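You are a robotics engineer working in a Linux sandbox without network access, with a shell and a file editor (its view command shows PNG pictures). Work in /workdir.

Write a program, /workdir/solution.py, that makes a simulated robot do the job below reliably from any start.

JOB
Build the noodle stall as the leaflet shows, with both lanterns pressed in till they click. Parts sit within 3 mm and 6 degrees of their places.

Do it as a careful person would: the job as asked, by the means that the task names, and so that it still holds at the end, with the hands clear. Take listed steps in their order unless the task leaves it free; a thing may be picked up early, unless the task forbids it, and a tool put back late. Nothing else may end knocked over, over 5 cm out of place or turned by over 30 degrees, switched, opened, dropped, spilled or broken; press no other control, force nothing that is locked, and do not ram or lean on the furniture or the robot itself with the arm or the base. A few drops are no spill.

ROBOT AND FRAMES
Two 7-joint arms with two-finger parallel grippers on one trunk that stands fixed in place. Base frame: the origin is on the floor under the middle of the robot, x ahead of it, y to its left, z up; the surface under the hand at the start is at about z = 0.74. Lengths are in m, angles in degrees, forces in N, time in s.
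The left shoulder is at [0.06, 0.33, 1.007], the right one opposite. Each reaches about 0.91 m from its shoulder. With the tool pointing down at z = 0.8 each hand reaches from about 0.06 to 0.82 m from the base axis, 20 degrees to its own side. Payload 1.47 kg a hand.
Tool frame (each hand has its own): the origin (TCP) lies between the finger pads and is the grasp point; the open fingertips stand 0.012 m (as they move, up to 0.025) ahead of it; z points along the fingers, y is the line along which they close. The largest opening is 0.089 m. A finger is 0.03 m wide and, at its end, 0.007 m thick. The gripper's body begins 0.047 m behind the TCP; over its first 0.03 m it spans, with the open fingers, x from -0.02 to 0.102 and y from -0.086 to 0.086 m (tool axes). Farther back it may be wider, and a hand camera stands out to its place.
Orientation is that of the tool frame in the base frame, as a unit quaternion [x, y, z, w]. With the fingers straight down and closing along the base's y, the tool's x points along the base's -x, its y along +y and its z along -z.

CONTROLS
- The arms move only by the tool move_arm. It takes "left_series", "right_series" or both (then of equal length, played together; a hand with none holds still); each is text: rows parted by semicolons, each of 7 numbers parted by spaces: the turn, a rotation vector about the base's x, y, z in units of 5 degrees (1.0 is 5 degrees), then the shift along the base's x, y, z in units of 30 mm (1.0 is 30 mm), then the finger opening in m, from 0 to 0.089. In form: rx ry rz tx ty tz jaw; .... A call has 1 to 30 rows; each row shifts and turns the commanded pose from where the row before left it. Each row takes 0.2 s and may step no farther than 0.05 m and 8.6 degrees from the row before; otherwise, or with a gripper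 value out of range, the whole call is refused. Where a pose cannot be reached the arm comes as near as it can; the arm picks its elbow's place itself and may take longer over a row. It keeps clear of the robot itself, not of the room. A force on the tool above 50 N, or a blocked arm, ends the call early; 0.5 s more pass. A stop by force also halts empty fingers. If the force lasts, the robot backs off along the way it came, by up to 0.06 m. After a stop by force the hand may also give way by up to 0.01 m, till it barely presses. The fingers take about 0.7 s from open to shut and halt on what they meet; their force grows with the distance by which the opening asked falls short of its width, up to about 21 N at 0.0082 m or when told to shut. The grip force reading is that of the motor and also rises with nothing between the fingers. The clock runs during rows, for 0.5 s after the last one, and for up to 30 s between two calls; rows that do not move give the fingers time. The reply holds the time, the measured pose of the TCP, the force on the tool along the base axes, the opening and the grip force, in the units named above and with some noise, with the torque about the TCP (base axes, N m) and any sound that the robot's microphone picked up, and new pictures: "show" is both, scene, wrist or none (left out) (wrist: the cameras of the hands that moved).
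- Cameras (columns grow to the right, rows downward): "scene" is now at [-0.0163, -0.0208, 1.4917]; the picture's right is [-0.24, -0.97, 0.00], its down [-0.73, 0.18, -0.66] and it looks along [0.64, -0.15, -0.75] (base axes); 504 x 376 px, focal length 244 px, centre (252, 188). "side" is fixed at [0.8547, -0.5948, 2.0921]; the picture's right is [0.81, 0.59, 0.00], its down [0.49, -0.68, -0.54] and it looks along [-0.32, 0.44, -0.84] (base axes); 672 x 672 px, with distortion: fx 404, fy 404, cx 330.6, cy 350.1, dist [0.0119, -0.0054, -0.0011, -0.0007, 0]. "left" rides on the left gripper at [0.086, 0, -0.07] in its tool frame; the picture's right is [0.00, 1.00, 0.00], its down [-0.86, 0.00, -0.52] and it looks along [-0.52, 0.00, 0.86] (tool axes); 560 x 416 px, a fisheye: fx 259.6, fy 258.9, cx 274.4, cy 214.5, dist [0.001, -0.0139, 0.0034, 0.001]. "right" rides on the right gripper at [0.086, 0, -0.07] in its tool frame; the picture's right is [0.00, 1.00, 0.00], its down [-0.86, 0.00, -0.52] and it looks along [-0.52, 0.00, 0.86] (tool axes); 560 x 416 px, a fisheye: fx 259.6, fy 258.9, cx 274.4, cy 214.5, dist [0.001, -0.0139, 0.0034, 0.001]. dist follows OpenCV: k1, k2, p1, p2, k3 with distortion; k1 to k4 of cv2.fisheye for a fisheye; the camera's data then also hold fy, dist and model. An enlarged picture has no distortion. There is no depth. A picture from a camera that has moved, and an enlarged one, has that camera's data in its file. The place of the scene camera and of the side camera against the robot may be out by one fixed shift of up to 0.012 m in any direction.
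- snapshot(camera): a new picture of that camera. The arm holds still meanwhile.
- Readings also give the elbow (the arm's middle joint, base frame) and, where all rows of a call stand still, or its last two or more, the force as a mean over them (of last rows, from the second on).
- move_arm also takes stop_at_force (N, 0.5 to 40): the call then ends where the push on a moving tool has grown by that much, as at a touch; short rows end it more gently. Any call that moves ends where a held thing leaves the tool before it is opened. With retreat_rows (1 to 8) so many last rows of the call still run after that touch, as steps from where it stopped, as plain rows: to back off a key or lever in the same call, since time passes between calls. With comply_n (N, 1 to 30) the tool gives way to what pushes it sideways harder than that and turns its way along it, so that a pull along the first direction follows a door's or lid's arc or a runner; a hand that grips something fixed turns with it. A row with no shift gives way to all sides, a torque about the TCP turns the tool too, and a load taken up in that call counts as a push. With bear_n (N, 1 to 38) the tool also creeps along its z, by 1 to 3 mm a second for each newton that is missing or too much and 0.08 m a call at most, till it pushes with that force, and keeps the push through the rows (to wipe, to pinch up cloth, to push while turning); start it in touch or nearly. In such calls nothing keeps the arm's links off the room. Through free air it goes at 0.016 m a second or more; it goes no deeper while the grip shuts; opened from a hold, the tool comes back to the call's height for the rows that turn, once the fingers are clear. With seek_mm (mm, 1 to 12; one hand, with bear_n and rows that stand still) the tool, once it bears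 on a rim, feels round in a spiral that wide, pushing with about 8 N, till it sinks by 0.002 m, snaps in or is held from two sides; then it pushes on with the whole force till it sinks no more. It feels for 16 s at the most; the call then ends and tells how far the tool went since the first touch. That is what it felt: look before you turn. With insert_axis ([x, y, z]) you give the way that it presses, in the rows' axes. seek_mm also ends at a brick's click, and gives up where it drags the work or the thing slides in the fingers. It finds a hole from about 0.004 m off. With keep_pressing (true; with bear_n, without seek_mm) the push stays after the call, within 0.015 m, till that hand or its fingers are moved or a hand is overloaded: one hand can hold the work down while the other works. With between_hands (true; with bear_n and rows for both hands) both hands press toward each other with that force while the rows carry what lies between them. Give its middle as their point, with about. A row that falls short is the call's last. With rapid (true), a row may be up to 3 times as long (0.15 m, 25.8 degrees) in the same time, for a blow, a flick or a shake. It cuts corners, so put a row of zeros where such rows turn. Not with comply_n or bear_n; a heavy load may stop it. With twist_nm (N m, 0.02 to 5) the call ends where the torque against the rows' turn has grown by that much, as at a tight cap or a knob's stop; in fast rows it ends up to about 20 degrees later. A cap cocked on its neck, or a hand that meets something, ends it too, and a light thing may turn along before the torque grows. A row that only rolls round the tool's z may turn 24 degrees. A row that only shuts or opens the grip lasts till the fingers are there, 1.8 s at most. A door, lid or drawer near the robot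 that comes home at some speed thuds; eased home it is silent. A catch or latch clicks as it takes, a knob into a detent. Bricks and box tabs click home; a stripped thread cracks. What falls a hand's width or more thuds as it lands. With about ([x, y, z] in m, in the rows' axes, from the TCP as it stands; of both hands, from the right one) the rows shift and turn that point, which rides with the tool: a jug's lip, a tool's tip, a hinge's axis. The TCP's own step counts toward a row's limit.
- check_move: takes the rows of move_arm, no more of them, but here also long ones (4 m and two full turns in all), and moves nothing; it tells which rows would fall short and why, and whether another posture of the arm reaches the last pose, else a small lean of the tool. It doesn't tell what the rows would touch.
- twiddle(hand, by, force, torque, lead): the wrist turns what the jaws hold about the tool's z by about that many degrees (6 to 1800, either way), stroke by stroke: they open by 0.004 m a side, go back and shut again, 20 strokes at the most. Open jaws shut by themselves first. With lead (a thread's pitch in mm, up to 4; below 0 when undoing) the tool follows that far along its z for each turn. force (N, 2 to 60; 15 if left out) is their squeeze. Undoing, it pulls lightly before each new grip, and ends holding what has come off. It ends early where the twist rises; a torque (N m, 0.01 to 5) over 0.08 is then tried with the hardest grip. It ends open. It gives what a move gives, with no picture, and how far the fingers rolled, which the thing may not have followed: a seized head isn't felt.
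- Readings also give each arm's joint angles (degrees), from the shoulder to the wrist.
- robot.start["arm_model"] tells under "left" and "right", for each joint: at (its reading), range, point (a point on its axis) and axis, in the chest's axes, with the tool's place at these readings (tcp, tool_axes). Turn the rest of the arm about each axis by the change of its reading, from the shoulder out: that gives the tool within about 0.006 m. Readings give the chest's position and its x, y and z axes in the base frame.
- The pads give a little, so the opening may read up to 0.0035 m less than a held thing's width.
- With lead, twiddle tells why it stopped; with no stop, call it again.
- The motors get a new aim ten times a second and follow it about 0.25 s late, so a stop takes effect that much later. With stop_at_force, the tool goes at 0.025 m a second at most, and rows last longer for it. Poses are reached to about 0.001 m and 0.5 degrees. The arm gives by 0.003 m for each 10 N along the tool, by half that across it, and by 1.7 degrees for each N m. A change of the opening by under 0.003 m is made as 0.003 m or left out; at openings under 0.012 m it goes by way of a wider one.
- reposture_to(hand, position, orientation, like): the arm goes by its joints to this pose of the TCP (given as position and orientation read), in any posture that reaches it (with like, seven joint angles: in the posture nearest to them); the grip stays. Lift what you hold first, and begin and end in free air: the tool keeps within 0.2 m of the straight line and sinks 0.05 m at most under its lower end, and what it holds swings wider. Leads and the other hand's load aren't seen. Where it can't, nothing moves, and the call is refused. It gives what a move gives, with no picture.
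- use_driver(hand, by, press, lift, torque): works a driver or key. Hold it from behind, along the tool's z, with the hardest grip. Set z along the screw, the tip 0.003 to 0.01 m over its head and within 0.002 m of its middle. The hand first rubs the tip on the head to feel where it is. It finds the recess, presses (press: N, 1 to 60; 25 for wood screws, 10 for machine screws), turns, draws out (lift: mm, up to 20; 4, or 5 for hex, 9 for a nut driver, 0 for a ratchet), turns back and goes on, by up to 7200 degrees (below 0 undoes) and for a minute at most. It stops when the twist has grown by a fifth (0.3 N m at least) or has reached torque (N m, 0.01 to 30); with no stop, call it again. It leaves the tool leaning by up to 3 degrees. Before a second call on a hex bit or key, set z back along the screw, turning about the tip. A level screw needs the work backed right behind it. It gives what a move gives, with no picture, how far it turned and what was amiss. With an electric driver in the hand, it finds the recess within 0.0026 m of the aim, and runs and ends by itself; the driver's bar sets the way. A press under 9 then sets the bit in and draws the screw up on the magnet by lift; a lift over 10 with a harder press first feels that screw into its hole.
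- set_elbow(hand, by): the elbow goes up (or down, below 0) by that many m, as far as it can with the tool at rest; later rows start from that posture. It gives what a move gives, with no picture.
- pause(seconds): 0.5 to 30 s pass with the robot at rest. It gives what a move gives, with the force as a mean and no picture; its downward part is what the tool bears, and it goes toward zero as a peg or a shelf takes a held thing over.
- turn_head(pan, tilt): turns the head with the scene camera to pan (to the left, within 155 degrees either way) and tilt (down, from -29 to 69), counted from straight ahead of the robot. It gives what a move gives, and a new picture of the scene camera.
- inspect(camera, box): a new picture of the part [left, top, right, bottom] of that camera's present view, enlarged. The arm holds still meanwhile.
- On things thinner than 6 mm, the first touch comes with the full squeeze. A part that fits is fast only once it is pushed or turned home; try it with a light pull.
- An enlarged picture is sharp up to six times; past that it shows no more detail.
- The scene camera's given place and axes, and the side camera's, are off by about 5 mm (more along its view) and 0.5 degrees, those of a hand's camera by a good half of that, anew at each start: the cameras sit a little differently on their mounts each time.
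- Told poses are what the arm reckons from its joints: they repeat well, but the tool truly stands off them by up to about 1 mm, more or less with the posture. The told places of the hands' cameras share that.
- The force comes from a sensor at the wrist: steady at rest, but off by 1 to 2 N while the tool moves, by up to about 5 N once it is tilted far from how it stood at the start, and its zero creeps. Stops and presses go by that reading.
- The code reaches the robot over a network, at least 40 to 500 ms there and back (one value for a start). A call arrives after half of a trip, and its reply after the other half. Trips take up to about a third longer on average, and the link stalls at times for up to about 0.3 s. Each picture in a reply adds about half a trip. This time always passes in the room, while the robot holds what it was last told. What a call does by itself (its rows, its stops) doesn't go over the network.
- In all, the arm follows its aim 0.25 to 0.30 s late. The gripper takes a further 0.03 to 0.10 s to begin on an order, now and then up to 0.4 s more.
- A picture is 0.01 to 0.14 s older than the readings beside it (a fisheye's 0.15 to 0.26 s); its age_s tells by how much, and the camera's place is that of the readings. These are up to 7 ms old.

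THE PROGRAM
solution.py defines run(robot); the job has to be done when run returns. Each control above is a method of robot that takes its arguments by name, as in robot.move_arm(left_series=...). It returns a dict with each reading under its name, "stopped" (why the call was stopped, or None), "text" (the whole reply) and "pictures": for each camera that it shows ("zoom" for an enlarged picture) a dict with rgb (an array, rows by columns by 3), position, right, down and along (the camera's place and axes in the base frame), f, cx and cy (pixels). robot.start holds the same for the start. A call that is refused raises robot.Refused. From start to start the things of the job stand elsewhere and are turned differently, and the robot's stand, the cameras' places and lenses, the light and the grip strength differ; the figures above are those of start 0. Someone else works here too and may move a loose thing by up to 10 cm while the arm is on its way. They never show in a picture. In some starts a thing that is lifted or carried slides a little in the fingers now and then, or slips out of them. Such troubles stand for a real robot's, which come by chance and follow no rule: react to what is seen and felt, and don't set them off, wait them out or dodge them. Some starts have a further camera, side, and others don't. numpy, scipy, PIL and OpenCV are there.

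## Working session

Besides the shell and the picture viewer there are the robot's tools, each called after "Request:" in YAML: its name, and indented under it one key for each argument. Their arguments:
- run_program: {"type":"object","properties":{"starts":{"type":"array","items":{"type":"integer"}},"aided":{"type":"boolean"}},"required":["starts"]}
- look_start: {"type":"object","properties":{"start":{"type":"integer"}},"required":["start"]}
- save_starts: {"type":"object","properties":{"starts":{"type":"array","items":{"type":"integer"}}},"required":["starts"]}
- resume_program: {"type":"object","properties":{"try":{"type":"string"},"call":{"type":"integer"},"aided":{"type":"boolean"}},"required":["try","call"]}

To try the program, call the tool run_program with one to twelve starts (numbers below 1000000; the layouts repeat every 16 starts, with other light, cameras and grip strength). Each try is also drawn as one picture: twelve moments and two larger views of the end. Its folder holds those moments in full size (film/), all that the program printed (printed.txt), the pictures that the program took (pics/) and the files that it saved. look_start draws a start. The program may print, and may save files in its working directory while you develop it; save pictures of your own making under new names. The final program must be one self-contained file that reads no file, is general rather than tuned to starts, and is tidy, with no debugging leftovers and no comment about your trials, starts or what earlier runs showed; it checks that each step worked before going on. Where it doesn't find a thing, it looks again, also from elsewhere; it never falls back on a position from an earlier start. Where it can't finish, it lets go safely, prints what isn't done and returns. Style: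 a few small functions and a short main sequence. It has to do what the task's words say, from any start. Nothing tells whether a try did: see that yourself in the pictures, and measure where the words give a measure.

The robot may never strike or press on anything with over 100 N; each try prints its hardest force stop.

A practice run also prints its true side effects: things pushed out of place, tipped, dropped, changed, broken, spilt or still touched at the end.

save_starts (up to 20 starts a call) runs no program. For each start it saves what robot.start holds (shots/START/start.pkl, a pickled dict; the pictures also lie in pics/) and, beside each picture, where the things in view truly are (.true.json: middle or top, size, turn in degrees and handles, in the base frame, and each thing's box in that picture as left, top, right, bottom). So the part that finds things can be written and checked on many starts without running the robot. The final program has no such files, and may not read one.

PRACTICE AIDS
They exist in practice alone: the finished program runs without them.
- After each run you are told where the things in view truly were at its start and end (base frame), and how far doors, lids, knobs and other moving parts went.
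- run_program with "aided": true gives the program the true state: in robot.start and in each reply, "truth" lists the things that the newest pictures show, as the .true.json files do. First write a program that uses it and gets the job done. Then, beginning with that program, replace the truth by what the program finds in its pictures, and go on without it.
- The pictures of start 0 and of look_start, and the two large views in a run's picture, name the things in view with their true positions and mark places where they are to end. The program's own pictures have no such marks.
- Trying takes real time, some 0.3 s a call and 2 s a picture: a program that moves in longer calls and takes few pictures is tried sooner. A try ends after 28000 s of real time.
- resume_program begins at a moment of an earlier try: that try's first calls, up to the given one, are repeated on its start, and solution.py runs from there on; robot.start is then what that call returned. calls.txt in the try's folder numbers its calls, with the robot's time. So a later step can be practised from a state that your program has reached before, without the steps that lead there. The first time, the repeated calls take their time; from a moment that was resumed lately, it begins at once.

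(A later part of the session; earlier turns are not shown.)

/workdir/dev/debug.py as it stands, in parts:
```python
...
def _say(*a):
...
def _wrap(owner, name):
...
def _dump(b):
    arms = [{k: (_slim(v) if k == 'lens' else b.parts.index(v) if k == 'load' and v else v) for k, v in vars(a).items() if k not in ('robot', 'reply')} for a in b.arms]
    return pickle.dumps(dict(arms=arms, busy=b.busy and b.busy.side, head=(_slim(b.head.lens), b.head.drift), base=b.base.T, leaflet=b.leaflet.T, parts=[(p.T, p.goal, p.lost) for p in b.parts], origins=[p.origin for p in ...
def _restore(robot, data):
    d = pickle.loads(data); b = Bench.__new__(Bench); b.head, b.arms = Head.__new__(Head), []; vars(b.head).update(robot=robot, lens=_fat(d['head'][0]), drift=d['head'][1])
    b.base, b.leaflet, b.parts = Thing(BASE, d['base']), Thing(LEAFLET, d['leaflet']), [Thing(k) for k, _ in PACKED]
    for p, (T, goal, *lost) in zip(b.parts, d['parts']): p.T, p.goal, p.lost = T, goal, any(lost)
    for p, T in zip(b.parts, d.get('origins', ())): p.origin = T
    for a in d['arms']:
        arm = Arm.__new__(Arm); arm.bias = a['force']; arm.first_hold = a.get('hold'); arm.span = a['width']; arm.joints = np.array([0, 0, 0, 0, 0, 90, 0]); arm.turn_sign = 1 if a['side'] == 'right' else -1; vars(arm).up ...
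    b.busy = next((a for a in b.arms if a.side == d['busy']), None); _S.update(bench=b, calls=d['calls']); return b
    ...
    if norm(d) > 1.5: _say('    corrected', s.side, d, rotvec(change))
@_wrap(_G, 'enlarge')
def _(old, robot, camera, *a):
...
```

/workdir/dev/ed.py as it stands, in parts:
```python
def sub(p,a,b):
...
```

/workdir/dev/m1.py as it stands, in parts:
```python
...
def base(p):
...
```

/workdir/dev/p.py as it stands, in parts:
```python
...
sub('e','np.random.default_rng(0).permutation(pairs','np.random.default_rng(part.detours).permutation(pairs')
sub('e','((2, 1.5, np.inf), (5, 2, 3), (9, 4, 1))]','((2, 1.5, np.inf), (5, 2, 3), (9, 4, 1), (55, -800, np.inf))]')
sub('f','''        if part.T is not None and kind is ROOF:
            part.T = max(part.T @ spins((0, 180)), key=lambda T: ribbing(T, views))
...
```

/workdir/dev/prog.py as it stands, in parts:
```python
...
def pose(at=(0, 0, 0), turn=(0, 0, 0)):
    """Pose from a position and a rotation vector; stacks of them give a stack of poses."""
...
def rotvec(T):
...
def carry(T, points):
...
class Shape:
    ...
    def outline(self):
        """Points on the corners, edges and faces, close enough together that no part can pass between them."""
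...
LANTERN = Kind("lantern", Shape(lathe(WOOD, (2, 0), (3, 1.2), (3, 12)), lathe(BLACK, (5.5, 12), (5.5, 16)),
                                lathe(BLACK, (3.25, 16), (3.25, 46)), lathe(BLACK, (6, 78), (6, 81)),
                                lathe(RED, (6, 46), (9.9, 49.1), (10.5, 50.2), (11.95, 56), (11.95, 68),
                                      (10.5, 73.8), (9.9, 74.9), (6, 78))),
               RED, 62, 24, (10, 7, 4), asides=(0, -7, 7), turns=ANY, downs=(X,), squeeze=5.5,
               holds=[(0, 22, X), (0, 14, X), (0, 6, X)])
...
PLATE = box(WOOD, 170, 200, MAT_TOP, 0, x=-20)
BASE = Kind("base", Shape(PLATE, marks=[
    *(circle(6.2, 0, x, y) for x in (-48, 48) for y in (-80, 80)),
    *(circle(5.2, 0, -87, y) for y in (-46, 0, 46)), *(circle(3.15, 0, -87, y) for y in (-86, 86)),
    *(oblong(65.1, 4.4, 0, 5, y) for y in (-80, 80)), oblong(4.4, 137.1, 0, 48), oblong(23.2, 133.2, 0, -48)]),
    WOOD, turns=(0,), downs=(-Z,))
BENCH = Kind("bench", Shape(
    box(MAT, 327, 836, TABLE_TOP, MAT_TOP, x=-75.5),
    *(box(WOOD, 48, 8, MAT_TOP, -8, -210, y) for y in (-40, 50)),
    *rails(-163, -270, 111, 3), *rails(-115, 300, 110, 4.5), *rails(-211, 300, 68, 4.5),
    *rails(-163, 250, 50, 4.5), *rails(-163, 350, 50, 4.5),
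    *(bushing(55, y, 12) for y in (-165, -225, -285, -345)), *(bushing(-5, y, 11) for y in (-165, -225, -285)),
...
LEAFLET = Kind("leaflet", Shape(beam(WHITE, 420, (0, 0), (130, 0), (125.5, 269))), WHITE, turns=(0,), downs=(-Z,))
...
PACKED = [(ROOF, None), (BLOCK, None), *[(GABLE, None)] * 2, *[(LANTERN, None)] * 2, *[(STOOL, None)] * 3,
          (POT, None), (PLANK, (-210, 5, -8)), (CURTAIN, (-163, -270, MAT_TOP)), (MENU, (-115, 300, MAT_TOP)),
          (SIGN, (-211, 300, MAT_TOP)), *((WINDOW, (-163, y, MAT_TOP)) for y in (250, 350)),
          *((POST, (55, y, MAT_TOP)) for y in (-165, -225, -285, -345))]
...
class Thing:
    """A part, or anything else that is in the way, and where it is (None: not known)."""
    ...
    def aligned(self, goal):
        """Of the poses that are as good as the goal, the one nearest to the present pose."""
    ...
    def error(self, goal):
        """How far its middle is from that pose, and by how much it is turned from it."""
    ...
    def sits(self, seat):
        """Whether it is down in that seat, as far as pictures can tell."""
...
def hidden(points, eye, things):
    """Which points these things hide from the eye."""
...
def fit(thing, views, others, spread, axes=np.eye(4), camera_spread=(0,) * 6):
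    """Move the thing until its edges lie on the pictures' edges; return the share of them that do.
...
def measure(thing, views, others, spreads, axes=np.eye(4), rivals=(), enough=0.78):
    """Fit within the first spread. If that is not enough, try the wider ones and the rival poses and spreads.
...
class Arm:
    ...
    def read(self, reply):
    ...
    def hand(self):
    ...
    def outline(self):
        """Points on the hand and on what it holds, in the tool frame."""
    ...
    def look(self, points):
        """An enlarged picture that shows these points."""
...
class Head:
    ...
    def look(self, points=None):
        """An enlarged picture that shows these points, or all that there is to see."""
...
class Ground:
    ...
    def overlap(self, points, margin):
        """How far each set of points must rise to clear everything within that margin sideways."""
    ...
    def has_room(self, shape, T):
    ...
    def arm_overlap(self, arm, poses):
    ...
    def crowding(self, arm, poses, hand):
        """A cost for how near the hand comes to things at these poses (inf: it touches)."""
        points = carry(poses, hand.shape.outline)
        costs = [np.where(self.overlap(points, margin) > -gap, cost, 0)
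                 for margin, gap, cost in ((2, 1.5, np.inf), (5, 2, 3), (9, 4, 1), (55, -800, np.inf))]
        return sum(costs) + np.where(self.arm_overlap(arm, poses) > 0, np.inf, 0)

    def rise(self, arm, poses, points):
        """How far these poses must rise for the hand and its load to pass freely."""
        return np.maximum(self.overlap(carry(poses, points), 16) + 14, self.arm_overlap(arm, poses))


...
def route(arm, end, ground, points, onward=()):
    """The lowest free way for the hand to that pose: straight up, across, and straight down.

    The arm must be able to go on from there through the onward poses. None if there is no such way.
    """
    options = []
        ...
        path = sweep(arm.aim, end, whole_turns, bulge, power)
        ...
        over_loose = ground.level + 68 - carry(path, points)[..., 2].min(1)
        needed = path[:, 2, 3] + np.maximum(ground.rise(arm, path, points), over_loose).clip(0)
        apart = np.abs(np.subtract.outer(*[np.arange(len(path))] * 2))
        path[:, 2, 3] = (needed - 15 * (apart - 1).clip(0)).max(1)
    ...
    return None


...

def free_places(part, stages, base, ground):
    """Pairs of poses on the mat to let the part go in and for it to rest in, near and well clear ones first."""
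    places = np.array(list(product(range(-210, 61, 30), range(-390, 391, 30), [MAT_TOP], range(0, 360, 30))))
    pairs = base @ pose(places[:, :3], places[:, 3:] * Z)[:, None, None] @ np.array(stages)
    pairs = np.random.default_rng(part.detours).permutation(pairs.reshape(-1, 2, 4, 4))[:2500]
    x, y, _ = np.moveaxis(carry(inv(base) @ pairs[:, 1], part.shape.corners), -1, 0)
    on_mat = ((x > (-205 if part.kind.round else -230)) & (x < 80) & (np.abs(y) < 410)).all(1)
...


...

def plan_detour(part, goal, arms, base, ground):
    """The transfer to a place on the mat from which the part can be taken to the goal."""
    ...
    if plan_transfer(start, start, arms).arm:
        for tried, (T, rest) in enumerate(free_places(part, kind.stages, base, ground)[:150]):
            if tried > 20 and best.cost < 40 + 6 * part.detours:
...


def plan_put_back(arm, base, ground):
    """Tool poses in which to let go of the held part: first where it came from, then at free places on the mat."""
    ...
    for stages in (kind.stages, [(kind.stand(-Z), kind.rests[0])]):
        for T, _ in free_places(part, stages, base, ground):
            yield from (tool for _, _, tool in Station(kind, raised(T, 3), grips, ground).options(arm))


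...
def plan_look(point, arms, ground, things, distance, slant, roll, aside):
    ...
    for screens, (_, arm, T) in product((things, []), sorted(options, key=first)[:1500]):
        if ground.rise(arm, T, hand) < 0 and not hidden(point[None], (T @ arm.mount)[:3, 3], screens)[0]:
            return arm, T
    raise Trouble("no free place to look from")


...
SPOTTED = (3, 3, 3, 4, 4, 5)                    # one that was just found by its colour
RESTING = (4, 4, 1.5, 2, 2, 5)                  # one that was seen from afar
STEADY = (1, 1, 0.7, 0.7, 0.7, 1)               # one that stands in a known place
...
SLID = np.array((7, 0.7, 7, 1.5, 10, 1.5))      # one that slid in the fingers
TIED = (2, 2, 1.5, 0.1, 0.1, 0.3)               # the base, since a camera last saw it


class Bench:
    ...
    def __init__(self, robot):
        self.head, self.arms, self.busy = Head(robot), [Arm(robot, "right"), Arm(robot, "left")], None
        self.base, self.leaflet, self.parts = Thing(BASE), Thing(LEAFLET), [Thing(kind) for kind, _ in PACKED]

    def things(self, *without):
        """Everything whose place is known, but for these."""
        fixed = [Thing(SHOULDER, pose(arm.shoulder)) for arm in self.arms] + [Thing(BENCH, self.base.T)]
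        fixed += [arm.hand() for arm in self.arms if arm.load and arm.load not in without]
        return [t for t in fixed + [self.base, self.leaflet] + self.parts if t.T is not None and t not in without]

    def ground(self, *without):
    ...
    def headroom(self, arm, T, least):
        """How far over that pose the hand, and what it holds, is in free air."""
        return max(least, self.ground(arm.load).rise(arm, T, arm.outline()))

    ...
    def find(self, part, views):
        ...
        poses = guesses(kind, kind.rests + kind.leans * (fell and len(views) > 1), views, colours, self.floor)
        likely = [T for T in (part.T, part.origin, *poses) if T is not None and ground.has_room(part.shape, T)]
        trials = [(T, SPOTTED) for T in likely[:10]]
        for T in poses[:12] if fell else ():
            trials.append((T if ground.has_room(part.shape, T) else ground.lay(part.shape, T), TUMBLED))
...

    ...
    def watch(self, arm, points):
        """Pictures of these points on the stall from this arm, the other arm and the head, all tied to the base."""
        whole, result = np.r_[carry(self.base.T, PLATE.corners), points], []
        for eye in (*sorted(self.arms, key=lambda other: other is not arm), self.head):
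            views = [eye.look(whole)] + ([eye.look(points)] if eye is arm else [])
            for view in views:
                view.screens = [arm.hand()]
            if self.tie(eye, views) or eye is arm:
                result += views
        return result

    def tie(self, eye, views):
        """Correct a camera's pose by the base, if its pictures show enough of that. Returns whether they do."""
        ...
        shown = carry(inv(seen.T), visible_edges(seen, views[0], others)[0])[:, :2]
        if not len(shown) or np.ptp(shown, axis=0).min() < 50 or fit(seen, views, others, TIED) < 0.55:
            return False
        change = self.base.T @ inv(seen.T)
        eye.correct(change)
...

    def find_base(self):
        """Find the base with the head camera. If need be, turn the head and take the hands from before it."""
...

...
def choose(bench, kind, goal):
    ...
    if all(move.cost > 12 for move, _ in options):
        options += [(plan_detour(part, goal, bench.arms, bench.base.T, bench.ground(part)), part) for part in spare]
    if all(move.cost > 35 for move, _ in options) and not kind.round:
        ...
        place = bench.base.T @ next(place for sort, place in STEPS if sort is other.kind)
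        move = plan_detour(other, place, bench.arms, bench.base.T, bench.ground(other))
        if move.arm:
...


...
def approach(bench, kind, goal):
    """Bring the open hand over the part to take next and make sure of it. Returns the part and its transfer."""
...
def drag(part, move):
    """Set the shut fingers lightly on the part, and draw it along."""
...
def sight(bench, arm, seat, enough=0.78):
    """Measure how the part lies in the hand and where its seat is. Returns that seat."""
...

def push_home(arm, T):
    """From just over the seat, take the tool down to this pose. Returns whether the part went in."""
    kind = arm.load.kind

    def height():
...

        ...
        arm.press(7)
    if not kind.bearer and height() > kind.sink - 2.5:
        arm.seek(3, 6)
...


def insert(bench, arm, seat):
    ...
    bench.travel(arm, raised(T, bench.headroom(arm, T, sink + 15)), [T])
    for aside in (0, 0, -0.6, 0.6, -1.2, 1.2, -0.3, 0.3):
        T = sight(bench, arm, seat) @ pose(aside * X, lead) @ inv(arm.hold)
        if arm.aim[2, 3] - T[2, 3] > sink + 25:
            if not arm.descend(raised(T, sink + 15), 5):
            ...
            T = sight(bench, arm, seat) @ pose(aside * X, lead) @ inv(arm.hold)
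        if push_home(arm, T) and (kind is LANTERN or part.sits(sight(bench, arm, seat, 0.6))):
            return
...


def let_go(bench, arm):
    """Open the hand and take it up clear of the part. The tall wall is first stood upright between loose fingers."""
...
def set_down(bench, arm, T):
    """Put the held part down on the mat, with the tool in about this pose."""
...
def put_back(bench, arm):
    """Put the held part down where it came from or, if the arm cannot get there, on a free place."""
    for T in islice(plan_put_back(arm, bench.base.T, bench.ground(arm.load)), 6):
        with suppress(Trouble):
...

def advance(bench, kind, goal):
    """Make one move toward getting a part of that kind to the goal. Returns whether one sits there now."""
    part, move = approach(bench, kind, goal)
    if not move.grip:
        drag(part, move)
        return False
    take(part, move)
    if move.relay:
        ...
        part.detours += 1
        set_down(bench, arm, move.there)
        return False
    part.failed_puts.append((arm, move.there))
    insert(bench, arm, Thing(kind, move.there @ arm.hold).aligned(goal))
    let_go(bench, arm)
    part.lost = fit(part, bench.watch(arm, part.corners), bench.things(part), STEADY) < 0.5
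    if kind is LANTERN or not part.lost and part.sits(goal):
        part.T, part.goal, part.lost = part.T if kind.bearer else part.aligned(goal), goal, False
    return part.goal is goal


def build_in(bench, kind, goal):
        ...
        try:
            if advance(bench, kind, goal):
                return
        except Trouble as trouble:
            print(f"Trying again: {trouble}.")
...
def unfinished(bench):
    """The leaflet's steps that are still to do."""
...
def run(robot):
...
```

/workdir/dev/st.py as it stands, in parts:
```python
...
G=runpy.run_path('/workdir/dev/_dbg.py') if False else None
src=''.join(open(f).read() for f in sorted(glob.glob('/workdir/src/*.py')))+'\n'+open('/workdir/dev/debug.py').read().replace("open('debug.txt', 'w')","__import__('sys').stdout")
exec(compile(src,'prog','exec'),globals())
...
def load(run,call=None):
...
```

```bash
cd /workdir/dev; cat ed.py; python3 - <<'EOF'
from ed import sub
# --- bench
sub('f','''TIED = (2, 2, 1.5, 0.1, 0.1, 0.3)               # the base, since a camera last saw it
''','''TIED = (2, 2, 1.5, 0.1, 0.1, 0.3)               # the base, since a camera last saw it
SHOVED = (8, 8, 1.5, 0.1, 0.1, 2.5)             # the base, when it has slid on the mat
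''')
sub('f','''        self.base, self.leaflet, self.parts = Thing(BASE), Thing(LEAFLET), [Thing(kind) for kind, _ in PACKED]

''','''        self.base, self.leaflet, self.parts = Thing(BASE), Thing(LEAFLET), [Thing(kind) for kind, _ in PACKED]
        self.slide = np.eye(4)

    @property
    def mat(self):
        return self.base.T @ self.slide

''')
sub('f','[Thing(BENCH, self.base.T)]','[Thing(BENCH, self.mat)]')
sub('f','''        return max(least, self.ground(arm.load).rise(arm, T, arm.outline()))''','''        return np.clip(self.ground(arm.load).rise(arm, T, arm.outline()), least, 300)''')
sub('f','''        likely = [T for T in (part.T, part.origin, *poses) if T is not None and ground.has_room(part.shape, T)]
        trials = [(T, SPOTTED) for T in likely[:10]]
''','''        trials = [(T, spread) for T in (part.T, part.origin) if T is not None for spread in (SPOTTED, RESTING)]
        trials += [(T, SPOTTED) for T in poses if ground.has_room(part.shape, T)][:10]
''')
sub('f','''        whole, result = np.r_[carry(self.base.T, PLATE.corners), points], []
''','''        whole, hand, result, changes = np.r_[carry(self.base.T, PLATE.corners), points], arm.hand(), [], []
''')
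sub('f','''            views = [eye.look(whole)] + ([eye.look(points)] if eye is arm else [])
            for view in views:
                view.screens = [arm.hand()]
            if self.tie(eye, views) or eye is arm:
                result += views
        return result
''','''            views, before = [eye.look(whole)] + ([eye.look(points)] if eye is arm else []), eye.drift
            for view in views:
                view.screens = [hand]
            if self.tie(eye, views) or eye is arm:
                result += views
            hand.T = arm.T
            changes.append(inv(self.base.T) @ eye.drift @ inv(before) @ self.base.T)
        self.note_slide(np.array(changes), arm.load)
        return result
''')
sub('f','''        if not len(shown) or np.ptp(shown, axis=0).min() < 50 or fit(seen, views, others, TIED) < 0.55:
            return False
        change''','''        if not len(shown) or np.ptp(shown, axis=0).min() < 50:
            return False
        if fit(seen, views, others, TIED) < 0.7:
            seen.T = self.base.T
            if measure(seen, views, others, (TIED, SHOVED)) < 0.55:
                return False
        change''')
sub('f','''    def find_base(self):''','''    def note_slide(self, changes, held):
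        """Poses are reckoned from the base. So if most cameras saw it slide, what stayed behind is moved instead."""
        shift, turn = np.median(changes[:, :3, 3], 0) * (1, 1, 0), np.median(rotvec(changes), 0) * Z
        if norm(shift) + 2 * norm(turn) > 1.2:
            self.slide = pose(shift, turn) @ self.slide
            change = self.base.T @ pose(shift, turn) @ inv(self.base.T)
            for thing in (self.leaflet, *self.parts):
                if thing.origin is not None:
                    thing.origin = change @ thing.origin
                if thing.T is not None and thing.goal is None and thing is not held:
                    thing.T = change @ thing.T

    def find_base(self):''')
# --- plan
sub('e','''        """How far these poses must rise for the hand and its load to pass freely."""
        return np.maximum(self.overlap(carry(poses, points), 16) + 14, self.arm_overlap(arm, poses))
''','''        """How far these poses must rise for the hand and its load, which may slide in it, to pass freely."""
        gap = 26 if arm.load else 14
        return np.maximum(self.overlap(carry(poses, points), 16) + gap, self.arm_overlap(arm, poses))

    def by_wall(self, points):
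        return self.overlap(points, 55) > WALL
''')
sub('e','GAP = 5\n','GAP = 5         # between an open finger and the part\nWALL = 800      # what stands this high over the hand is not to be crossed\n')
sub('e','''((2, 1.5, np.inf), (5, 2, 3), (9, 4, 1), (55, -800, np.inf))]
        return sum(costs) + np.where(self.arm_overlap(arm, poses) > 0, np.inf, 0)''','''((2, 1.5, np.inf), (5, 2, 3), (9, 4, 1))]
        return sum(costs) + np.where((self.arm_overlap(arm, poses) > 0) | self.by_wall(points), np.inf, 0)''')
sub('e','''        needed = path[:, 2, 3] + np.maximum(ground.rise(arm, path, points), over_loose).clip(0)
''','''        rise = np.maximum(ground.rise(arm, path, points), over_loose).clip(0)
        needed = path[:, 2, 3] + np.r_[rise[0] if rise[0] < WALL else 0, rise[1:]]
''')
sub('e','''        if ground.rise(arm, T, hand) < 0 and not hidden(point[None], (T @ arm.mount)[:3, 3], screens)[0]:
''','''        free = ground.rise(arm, T, hand) < 0 and not ground.by_wall(carry(T, hand))
        if free and not hidden(point[None], (T @ arm.mount)[:3, 3], screens)[0]:
''')
sub('e','def free_places(part, stages, base, ground):','def free_places(part, stages, mat, ground):')
sub('e','pairs = base @ pose(places','pairs = mat @ pose(places')
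sub('e','carry(inv(base) @ pairs[:, 1]','carry(inv(mat) @ pairs[:, 1]')
sub('e','def plan_detour(part, goal, arms, base, ground):','def plan_detour(part, goal, arms, mat, ground):')
sub('e','free_places(part, kind.stages, base, ground)','free_places(part, kind.stages, mat, ground)')
sub('e','def plan_put_back(arm, base, ground):','def plan_put_back(arm, mat, ground):')
sub('e','in free_places(part, stages, base, ground):','in free_places(part, stages, mat, ground):')
# --- job
sub('g','plan_detour(part, goal, bench.arms, bench.base.T,','plan_detour(part, goal, bench.arms, bench.mat,')
sub('g','plan_detour(other, place, bench.arms, bench.base.T,','plan_detour(other, place, bench.arms, bench.mat,')
sub('g','plan_put_back(arm, bench.base.T,','plan_put_back(arm, bench.mat,')
sub('g','''def push_home(arm, T):
    """From just over the seat, take the tool down to this pose. Returns whether the part went in."""
''','''def push_home(arm, T, seeking):
    """From just over the seat, take the tool down to this pose. Returns whether the part went in.

    With seeking it feels round for the hole if need be, which may drag the base along.
    """
''')
sub('g','    if not kind.bearer and height() > kind.sink - 2.5:','    if seeking and not kind.bearer and height() > kind.sink - 2.5:')
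sub('g','    for aside in (0, 0, -0.6, 0.6, -1.2, 1.2, -0.3, 0.3):','    for tried, aside in enumerate((0, 0, -0.6, 0.6, -1.2, 1.2, -0.3, 0.3)):')
sub('g','T[2, 3] > sink + 25:','T[2, 3] > sink + 32:')
sub('g','if push_home(arm, T) and','if push_home(arm, T, tried > 2) and')
sub('g','''def advance(bench, kind, goal):
    """Make one move toward getting a part of that kind to the goal. Returns whether one sits there now."""
    part, move = approach(bench, kind, goal)
    if not move.grip:
        drag(part, move)
        return False
''','''def confirm(bench, part, goal, least):
    """Measure a part that has left the hand. Returns whether it sits at the goal."""
    part.lost = fit(part, bench.watch(bench.arms[0], part.corners), bench.things(part), STEADY) < least
    return not part.lost and part.sits(goal)


def fallen_in(bench, kind, goal):
    """The part, if there is one, that slipped out of the fingers over the goal and now sits there."""
    for part in bench.parts:
        if part.lost and part.kind is kind and norm(part.error(goal)[0][:2]) < 10:
            part.T = part.aligned(goal)
            if confirm(bench, part, goal, 0.8) and kind is not LANTERN:
                return part
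    return None


def advance(bench, kind, goal):
    """Make one move toward getting a part of that kind to the goal. Returns the part if it sits there now."""
    part, move = approach(bench, kind, goal)
    if not move.grip:
        drag(part, move)
        return None
''')
sub('g','''        set_down(bench, arm, move.there)
        return False
''','''        set_down(bench, arm, move.there)
        return None
''')
sub('g','''    part.lost = fit(part, bench.watch(arm, part.corners), bench.things(part), STEADY) < 0.5
    if kind is LANTERN or not part.lost and part.sits(goal):
        part.T, part.goal, part.lost = part.T if kind.bearer else part.aligned(goal), goal, False
    return part.goal is goal
''','''    return part if confirm(bench, part, goal, 0.5) or kind is LANTERN else None
''')
sub('g','''            if advance(bench, kind, goal):
                return
''','''            part = fallen_in(bench, kind, goal) or advance(bench, kind, goal)
            if part:
                part.T, part.goal, part.lost = part.T if kind.bearer else part.aligned(goal), goal, False
                return
''')
s=open('debug.py').read()
s=s.replace("base=b.base.T, leaflet","slide=b.slide, base=b.base.T, leaflet").replace("    for p, (T, goal, *lost) in","    b.slide = d.get('slide', np.eye(4))\n    for p, (T, goal, *lost) in")
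s=s.replace("@_wrap(_G, 'enlarge')","""@_wrap(Bench, 'note_slide')
def _(old, s, *a):
    T = s.slide; old(s, *a)
    if s.slide is not T: _say('    SLIDE', s.slide[:2, 3], rotvec(s.slide)[2].round(2))
@_wrap(_G, 'enlarge')""")
open('debug.py','w').write(s)
EOF
ls; cat s_one.py; grep -n "WALL" ../src/*.py | head; python3 - <<'EOF'
import pickle
for r in ('93','99','96','102'):
    L=pickle.load(open(f'/workdir/runs/050_start{r}/log.pkl','rb')); print(r,[(s[0],s[1][0]) for s in L['states']][-14:])
EOF
```

```text
def sub(p,a,b):
    import glob
    p=p if '/' in p else glob.glob('/workdir/src/'+p+'_*.py')[0]
    s=open(p).read(); assert s.count(a)==1,(p,a[:60],s.count(a)); open(p,'w').write(s.replace(a,b))
_d.py
_r.py
att.py
base5.pkl
build.py
cache
debug.py
drop.py
dropper.py
droprun.py
e1.py
e2.py
e3.py
e4.py
e5.py
e6.py
ed.py
end.py
explib.py
fits.py
goon.py
lg.py
m1.py
m2.py
m3.py
m4.py
m5.py
m6.py
m7.py
m8.py
meas.py
mk.py
mock.py
mont.py
o1.txt
o2.txt
p.py
par.py
prog.py
ps.py
reg.py
rep.py
resume.py
rf.py
s_menu.py
s_one.py
s_put.py
show.py
src_ctx11
src_ctx12
src_ctx13
src_ctx7
src_ctx9
st.py
sv.py
t1.py
t10.py
t11.py
t12.py
t13.py
t14.py
t15.py
t16.py
t17.py
t2.py
t20.py
t21.py
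t22.py
t23.py
t24.py
t25.py
t26.py
t27.py
t28.py
t29.py
t3.py
t30.py
t31.py
t32.py
t33.py
t34.py
t4.py
t40.py
t41.py
t42.py
t43.py
t44.py
t45.py
t46.py
t47.py
t48.py
t49.py
t5.py
t50.py
t51.py
t6.py
t60.py
t7.py
t8.py
t9.py
tf.py
tw.py
x.py
x1.py
x2.py
x3.py
x4.py
def _go(b, label, extra):
    kind, goal = unfinished(b)[0]; build_in(b, kind, goal)
../src/e_plan.py:7:WALL = 800      # what stands this high over the hand is not to be crossed
../src/e_plan.py:68:        return self.overlap(points, 55) > WALL
../src/e_plan.py:97:        needed = path[:, 2, 3] + np.r_[rise[0] if rise[0] < WALL else 0, rise[1:]]
93 [(323, 's'), (339, 'i'), (375, 's'), (383, 'i'), (411, 's'), (420, 'i'), (451, 's'), (461, 'i'), (489, 's'), (497, 'i'), (527, 's'), (535, 'i'), (552, 'm'), (619, 'm')]
99 [(466, 's'), (495, 'i'), (526, 's'), (565, 'i'), (593, 's'), (601, 'i'), (631, 's'), (635, 'm'), (640, 'm'), (645, 'm'), (692, 'm'), (739, 'm'), (762, 'm'), (777, 'm')]
96 [(810, 's'), (825, 'i'), (853, 's'), (867, 'i'), (896, 's'), (911, 'i'), (941, 's'), (981, 'i'), (1062, 's'), (1133, 'm'), (1173, 'm'), (1246, 'm'), (1286, 'm'), (1360, 'm')]
102 [(838, 'i'), (863, 's'), (877, 'i'), (967, 's'), (976, 'i'), (1025, 's'), (1033, 'i'), (1068, 's'), (1078, 'i'), (1119, 's'), (1132, 'i'), (1253, 'm'), (1292, 'i'), (1318, 'm')]
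```

```bash
cd /workdir/dev; cat build.py; python3 - <<'EOF'
import glob,pickle,base64,subprocess
def state(run,call):
    L=pickle.load(open(f'/workdir/runs/{run}/log.pkl','rb')); c,label,data,extra=[s for s in L['states'] if s[0]==call][-1]
    return base64.b64encode(data),base64.b64encode(pickle.dumps(extra))
L=pickle.load(open('/workdir/runs/050_start99/log.pkl','rb')); print([(s[0],s[1]) for s in L['states'] if 300<s[0]<470])
a=state('050_start93',552); b=state('050_start99',329)
open('_r.py','w').write(f'''
def _resumed(robot):
    if robot.start['clock'] > 800:
        b = _restore(robot, base64.b64decode({a[0]!r}))
        for kind, goal in unfinished(b)[:2]: build_in(b, kind, goal)
        return
    b = _restore(robot, base64.b64decode({b[0]!r})); seat = pickle.loads(base64.b64decode({b[1]!r}))[0]
    arm = b.busy; part = arm.load; arm.read(robot.start); arm.aim = arm.T; kind, goal = unfinished(b)[0]
    print(part.sits(sight(b, arm, seat, 0.6))); let_go(b, arm); print(confirm(b, part, goal, 0.5)); part.T, part.goal = part.aligned(goal), goal
    for kind, goal in unfinished(b)[:2]: build_in(b, kind, goal)
''')
subprocess.run(['python3','build.py','debug','_r'],check=True)
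EOF
sed -n '353,358p' ../runs/050_start99/calls.txt | cut -c1-150
```

```text
import sys,glob
s=''.join(open(f).read() for f in sorted(glob.glob('/workdir/src/*.py')))
open('/workdir/dev/prog.py','w').write(s)
for extra in sys.argv[1:]: s+='\n\n'+open(f'/workdir/dev/{extra}.py').read()
open('/workdir/solution.py','w').write(s)
compile(s,'solution.py','exec'); print(len(s.splitlines()),'lines')

import runpy; runpy.run_path('/workdir/solution.py')
2061 lines
[(320, 'step'), (329, 'insert'), (466, 'step')]
353 601.2 s move_arm
354 602.2 s move_arm
355 603.3 s move_arm
356 603.5 s inspect
357 603.7 s inspect
358 604.0 s inspect
```

Request:
resume_program:
  try: "050_start99"
  call: 355

```text
start 99: the program ran to its end; ended at 729 s after 91 calls; force stops 0; side effects: none; picture: runs/051_start99/film.png
truly, at the start (base frame, m): stall post middle [0.58, -0.222, 0.817], turned -90.0 degrees; stall post middle [0.58, -0.282, 0.817], turned -90.0 degrees; stall post middle [0.58, -0.342, 0.817], turned -90.0 degrees; stall post middle [0.58, -0.402, 0.817], turned -90.0 degrees; peg stool middle [0.521, -0.301, 0.77], turned -50.0 degrees; peg stool middle [0.633, -0.327, 0.761], turned 75.0 degrees; peg stool middle [0.413, -0.498, 0.749], turned 172.0 degrees; menu wall middle [0.41, 0.243, 0.803], turned -90.0 degrees; window wall middle [0.362, 0.293, 0.788], turned -90.0 degrees; window wall middle [0.362, 0.193, 0.788], turned -90.0 degrees; counter block middle [0.374, -0.052, 0.775], turned -90.0 degrees; counter plank middle [0.315, -0.052, 0.762], turned -90.0 degrees; noodle pot middle [0.299, -0.392, 0.764], turned -163.0 degrees; gable beam middle [0.465, -0.282, 0.774], turned 0.0 degrees; gable beam middle [0.32, -0.277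, 0.774], turned -5.0 degrees; shop curtain middle [0.362, -0.327, 0.77], turned -90.0 degrees
truly, at the end (base frame, m): stall post middle [0.58, -0.222, 0.817], turned -90.0 degrees; stall post middle [0.571, 0.014, 0.823], turned -60.0 degrees; stall post middle [0.58, -0.342, 0.817], turned -90.0 degrees; stall post middle [0.567, -0.146, 0.823], turned -59.0 degrees; peg stool middle [0.436, -0.017, 0.776], turned 108.0 degrees; peg stool middle [0.434, -0.063, 0.776], turned 116.0 degrees; peg stool middle [0.433, -0.109, 0.776], turned -95.0 degrees; menu wall middle [0.569, -0.066, 0.809], turned -91.0 degrees; window wall middle [0.528, 0.015, 0.794], turned 179.0 degrees; window wall middle [0.525, -0.146, 0.794], turned 179.0 degrees; counter block middle [0.474, -0.063, 0.781], turned -92.0 degrees; counter plank middle [0.315, -0.052, 0.762], turned -90.0 degrees; noodle pot middle [0.299, -0.392, 0.764], turned -163.0 degrees; gable beam middle [0.465, -0.282, 0.774], turned 0.0 degrees; gable beam middle [0.32, -0.277, 0.774], turned -5.0 degrees; shop curtain middle [0.362, -0.327, 0.77], turned -90.0 degrees
True
True
```

Request:
resume_program:
  try: "050_start93"
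  call: 552

```text
start 93: the program ran to its end; ended at 966 s after 38 calls; force stops 0; side effects: none; picture: runs/052_start93/film.png
truly, at the start (base frame, m): stall post middle [0.68, -0.322, 0.817], turned -90.0 degrees; stall post middle [0.68, -0.382, 0.817], turned -90.0 degrees; stall post middle [0.68, -0.442, 0.817], turned -90.0 degrees; stall post middle [0.68, -0.502, 0.817], turned -90.0 degrees; peg stool middle [0.62, -0.322, 0.77], turned -90.0 degrees; peg stool middle [0.845, -0.473, 0.761], turned -86.0 degrees; peg stool middle [0.489, -0.573, 0.77], turned -162.0 degrees; menu wall middle [0.51, 0.143, 0.803], turned -90.0 degrees; window wall middle [0.462, 0.193, 0.788], turned -90.0 degrees; window wall middle [0.462, 0.093, 0.788], turned -90.0 degrees; counter block middle [0.594, -0.282, 0.775], turned -179.0 degrees; counter plank middle [0.415, -0.152, 0.762], turned -90.0 degrees; noodle pot middle [0.429, -0.365, 0.764], turned -146.0 degrees; gable beam middle [0.565, -0.382, 0.774], turned 0.0 degrees; gable beam middle [0.417, -0.517, 0.774], turned 4.0 degrees; shop curtain middle [0.462, -0.427, 0.77], turned -90.0 degrees
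truly, at the end (base frame, m): stall post middle [0.578, -0.077, 0.823], turned -59.0 degrees; stall post middle [0.673, -0.237, 0.823], turned -73.0 degrees; stall post middle [0.674, -0.077, 0.823], turned -60.0 degrees; stall post middle [0.579, -0.237, 0.823], turned -56.0 degrees; peg stool middle [0.538, -0.111, 0.776], turned -152.0 degrees; peg stool middle [0.538, -0.202, 0.776], turned 23.0 degrees; peg stool middle [0.538, -0.157, 0.776], turned -118.0 degrees; menu wall middle [0.673, -0.157, 0.809], turned -90.0 degrees; window wall middle [0.63, -0.077, 0.794], turned 179.0 degrees; window wall middle [0.629, -0.237, 0.794], turned 180.0 degrees; counter block middle [0.578, -0.156, 0.781], turned -90.0 degrees; counter plank middle [0.578, -0.157, 0.81], turned -89.0 degrees; noodle pot middle [0.578, -0.157, 0.822], turned -64.0 degrees; gable beam middle [0.565, -0.382, 0.774], turned 0.0 degrees; gable beam middle [0.417, -0.517, 0.774], turned 4.0 degrees; shop curtain middle [0.462, -0.427, 0.77], turned -90.0 degrees
```

```bash
cd /workdir/runs; grep -v "stops so far\|REFUSED" 051_start99/debug.txt | cut -c1-150 | grep -v "lower\|off by\|joints"; echo; grep -v "stops so far\|REFUSED" 052_start93/debug.txt | cut -c1-150| grep -v "off by\|joints"
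```

```text
[0|331]   fit#0 base [0, 1] 0.30 moved [-3.3 -2.3 -0.3] [ 0.   0.  -1.3]
[0|331]   fit#1 base [0, 1] 0.30 moved [-3.3 -2.3 -0.3] [ 0.   0.  -1.3]
[0|331]     corrected right [ 3.18  8.45 -0.03] [ 0.01 -0.05  1.28]
[0|332]     corrected left [ 3.94  6.58 -0.44] [-0.06  0.01  1.11]
[0|333]     SLIDE [3.42 8.17] 1.11
[0|333]   fit#7 window wall [0, 1, 2, 3] 0.80 moved [1.4 0.6 1.9] [0.1 1.  0.5]
[0|333]   sight foot [-1.2   0.55  0.94] rot [ 0.8   1.42 -1.34] | seat 
[611|341]   fit#12 window wall [4, 5, 6, 7] 0.81 moved [-0.9  0.2 -0.8] [-0.4 -1.1  1. ]
[611|341] STEP post [ 48.  80. -12.] tilt 0.0 yaw -0.0
[633|348]     shut right 12.0 [  66.  -209.2   96.2] tilt 0.9 yaw 60.5 roll -52 f [ 0.  -0.1  0.4]
[642|355]   fit#18 post [9, 10, 11, 12] 0.82 moved [ 0.8 -0.8 -0.4] [-0.8  0.2  0.3]
[642|355]   sight foot [ -7.38  -2.   135.67] rot [-0.54  0.07 -0.01] | seat 
[650|361]   sight foot [ 0.54  0.55 26.9 ] rot [ 0.2   0.07 -0.09] | seat 
[664|372]   sight foot [ 0.19  0.61 -0.02] rot [ 0.3  -0.2   0.08] | seat 
[671|380]   fit#33 post [21, 22, 23, 24] 0.86 moved [0.3 0.4 1. ] [-0.3  0.1 -0.3]
[671|380]   DONE post foot [0.3  0.45 0.93] rot [-0.   -0.09  0.06]
[671|380] STEP post [ 48. -80. -12.] tilt 0.0 yaw -0.0
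[684|384]   fit#34 post [25] 0.89 moved [-0.   0.5  1.8] [ 0.  -0.1 -0.2]
[692|389]     shut right 12.0 [  61.8 -341.2   97.4] tilt 0.3 yaw 60.7 roll -67 f [-0.3 -0.2  1. ]
[700|396]   sight foot [ -5.57  -0.38 134.01] rot [-0.17 -0.29  0.11] | seat 
[708|402]   fit#44 post [30, 31, 32, 33] 0.83 moved [ 0.  -1.  -0.6] [ 0.4 -0.  -0.7]
[708|402]   sight foot [ 0.76  0.24 25.9 ] rot [ 0.16  0.18 -0.04] | seat 
[720|412]   fit#49 post [34, 35, 36, 37] 0.77 moved [ 0.2 -0.6 -0.4] [ 0.8  0.2 -0.6]
[720|412]   fit#50 post [34, 35, 36, 37] 0.79 moved [-0.1  0.8  0.8] [-0.7 -0.1 -0.1]
[720|412]   sight foot [-0.3   0.73  0.66] rot [0.14 0.17 0.06] | seat 
[728|420]   fit#54 post [38, 39, 40, 41] 0.80 moved [-0.7  0.1  0.4] [ 0.  -0.3 -0.1]
[728|420]   DONE post foot [-0.36  0.93  1.06] rot [ 0.18 -0.14 -0.06]
[728|420] end 675s real

[0|552] STEP counter plank [-48.   0.  40.] tilt 0.0 yaw 0.0
[0|556]   fit#3 counter plank [0, 1, 2, 3] 0.93 moved [ 0.4 -0.6 -0.1] [0.  0.1 1.4]
[0|556]   DONE counter plank foot [ 0.43 -0.63 -0.05] rot [0.   0.07 1.41]
[0|556] STEP pot [-48.   0.  40.] tilt 0.0 yaw 0.0
[923|559]   fit#4 pot [4] 0.93 moved [ 0.9 -0.5 -0.3] [1.9 0.6 1. ]
[931|564]     shut right 23.8 [-198.9 -207.5   21.4] tilt 10.3 yaw -17.7 roll 8 f [ 0.6 -0.2  0.8]
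[940|571]   fit#9 pot [5, 6, 7, 8] 0.74 moved [-0.3 -0.5 -0.4] [-1.2  0.7 -1.7]
[940|571]   fit#11 pot [7, 8] 0.89 moved [ 0.1 -0.1  0. ] [-2.5  1.3 -0. ]
[940|571]   fit#12 pot [5, 6, 7, 8] 0.75 moved [-0.4 -0.4 -0.5] [ 1.2 -0.6 -1.7]
[940|571]   fit#13 pot [7, 8] 0.88 moved [ 0.1 -0.1  0.1] [-2.6  1.4 -0. ]
[940|571]   fit#14 pot [5, 6, 7, 8] 0.75 moved [-0.4 -0.4 -0.5] [ 1.3 -0.7 -1.8]
[940|571]   fit#15 pot [7, 8] 0.88 moved [ 0.1 -0.1  7. ] [-2.5  1.5 -0. ]
[940|571]   fit#16 pot [5, 6, 7, 8] 0.75 moved [-0.4 -0.4 -0.5] [ 1.2 -0.8 -1.8]
[940|571]   fit#17 pot [7, 8] 0.50 moved [ 0.2  0.4 -6.9] [-15.7   9.   -0.1]
[940|571]   fit#18 pot [5, 6, 7, 8] 0.39 moved [-1.7 -2.3  1.3] [-1.9  1.  -0.1]
[940|571]   fit#19 pot [7, 8] 0.47 moved [-2.1 -3.9 -1. ] [-1.8  1.   0. ]
[940|571]   fit#20 pot [5, 6, 7, 8] 0.40 moved [-0.3 -0.4 -2. ] [-0.2  0.7 -0.2]
[940|571]   fit#21 pot [7, 8] 0.85 moved [ 0.1 -0.1 -0.1] [-1.7  1.1 -0. ]
[940|571]   fit#22 pot [5, 6, 7, 8] 0.75 moved [-0.4 -0.4 -0.4] [ 0.5 -0.4 -1.7]
[940|571]   sight foot [ 0.14 -1.   33.27] rot [-1.47  0.57  0.05] | seat [ 0.35 -0.5  -0.02]
[947|573]     lower 20.6 F6: went 19.9 hit False f [ 0.5 -0.1 -0.1] [-47.8  -1.4  53.1] tilt 0.3 yaw 76.3
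[956|578]     lower 15.9 F6: went 11.7 hit True f [0.6 0.  0.2] [-47.3  -0.5  40.1] tilt 0.4 yaw 76.2
[956|582]   fit#27 pot [9, 10, 11, 12] 0.76 moved [0.6 0.6 0.1] [ 1.  -0.4 -0.7]
[956|582]   fit#29 counter plank [9, 10, 11, 12] 0.81 moved [0.7 0.4 0.1] [ 0.1 -0.4 -0.4]
[956|582]   sight foot [0.4  0.21 0.38] rot [ 0.6  -0.51 -0.11] | seat [ 1.09 -0.09  0.07]
[964|590]   DONE pot foot [ 1.52 -0.08  0.3 ] rot [-0.16  0.11 -0.04]
[964|590] end 913s real
```

```bash
cd /workdir/dev; awk 'length>120{print FILENAME": "FNR}' ../src/*.py; python3 build.py debug; rm -rf src_ctx14; cp -r ../src src_ctx14
```

```text
2049 lines
```

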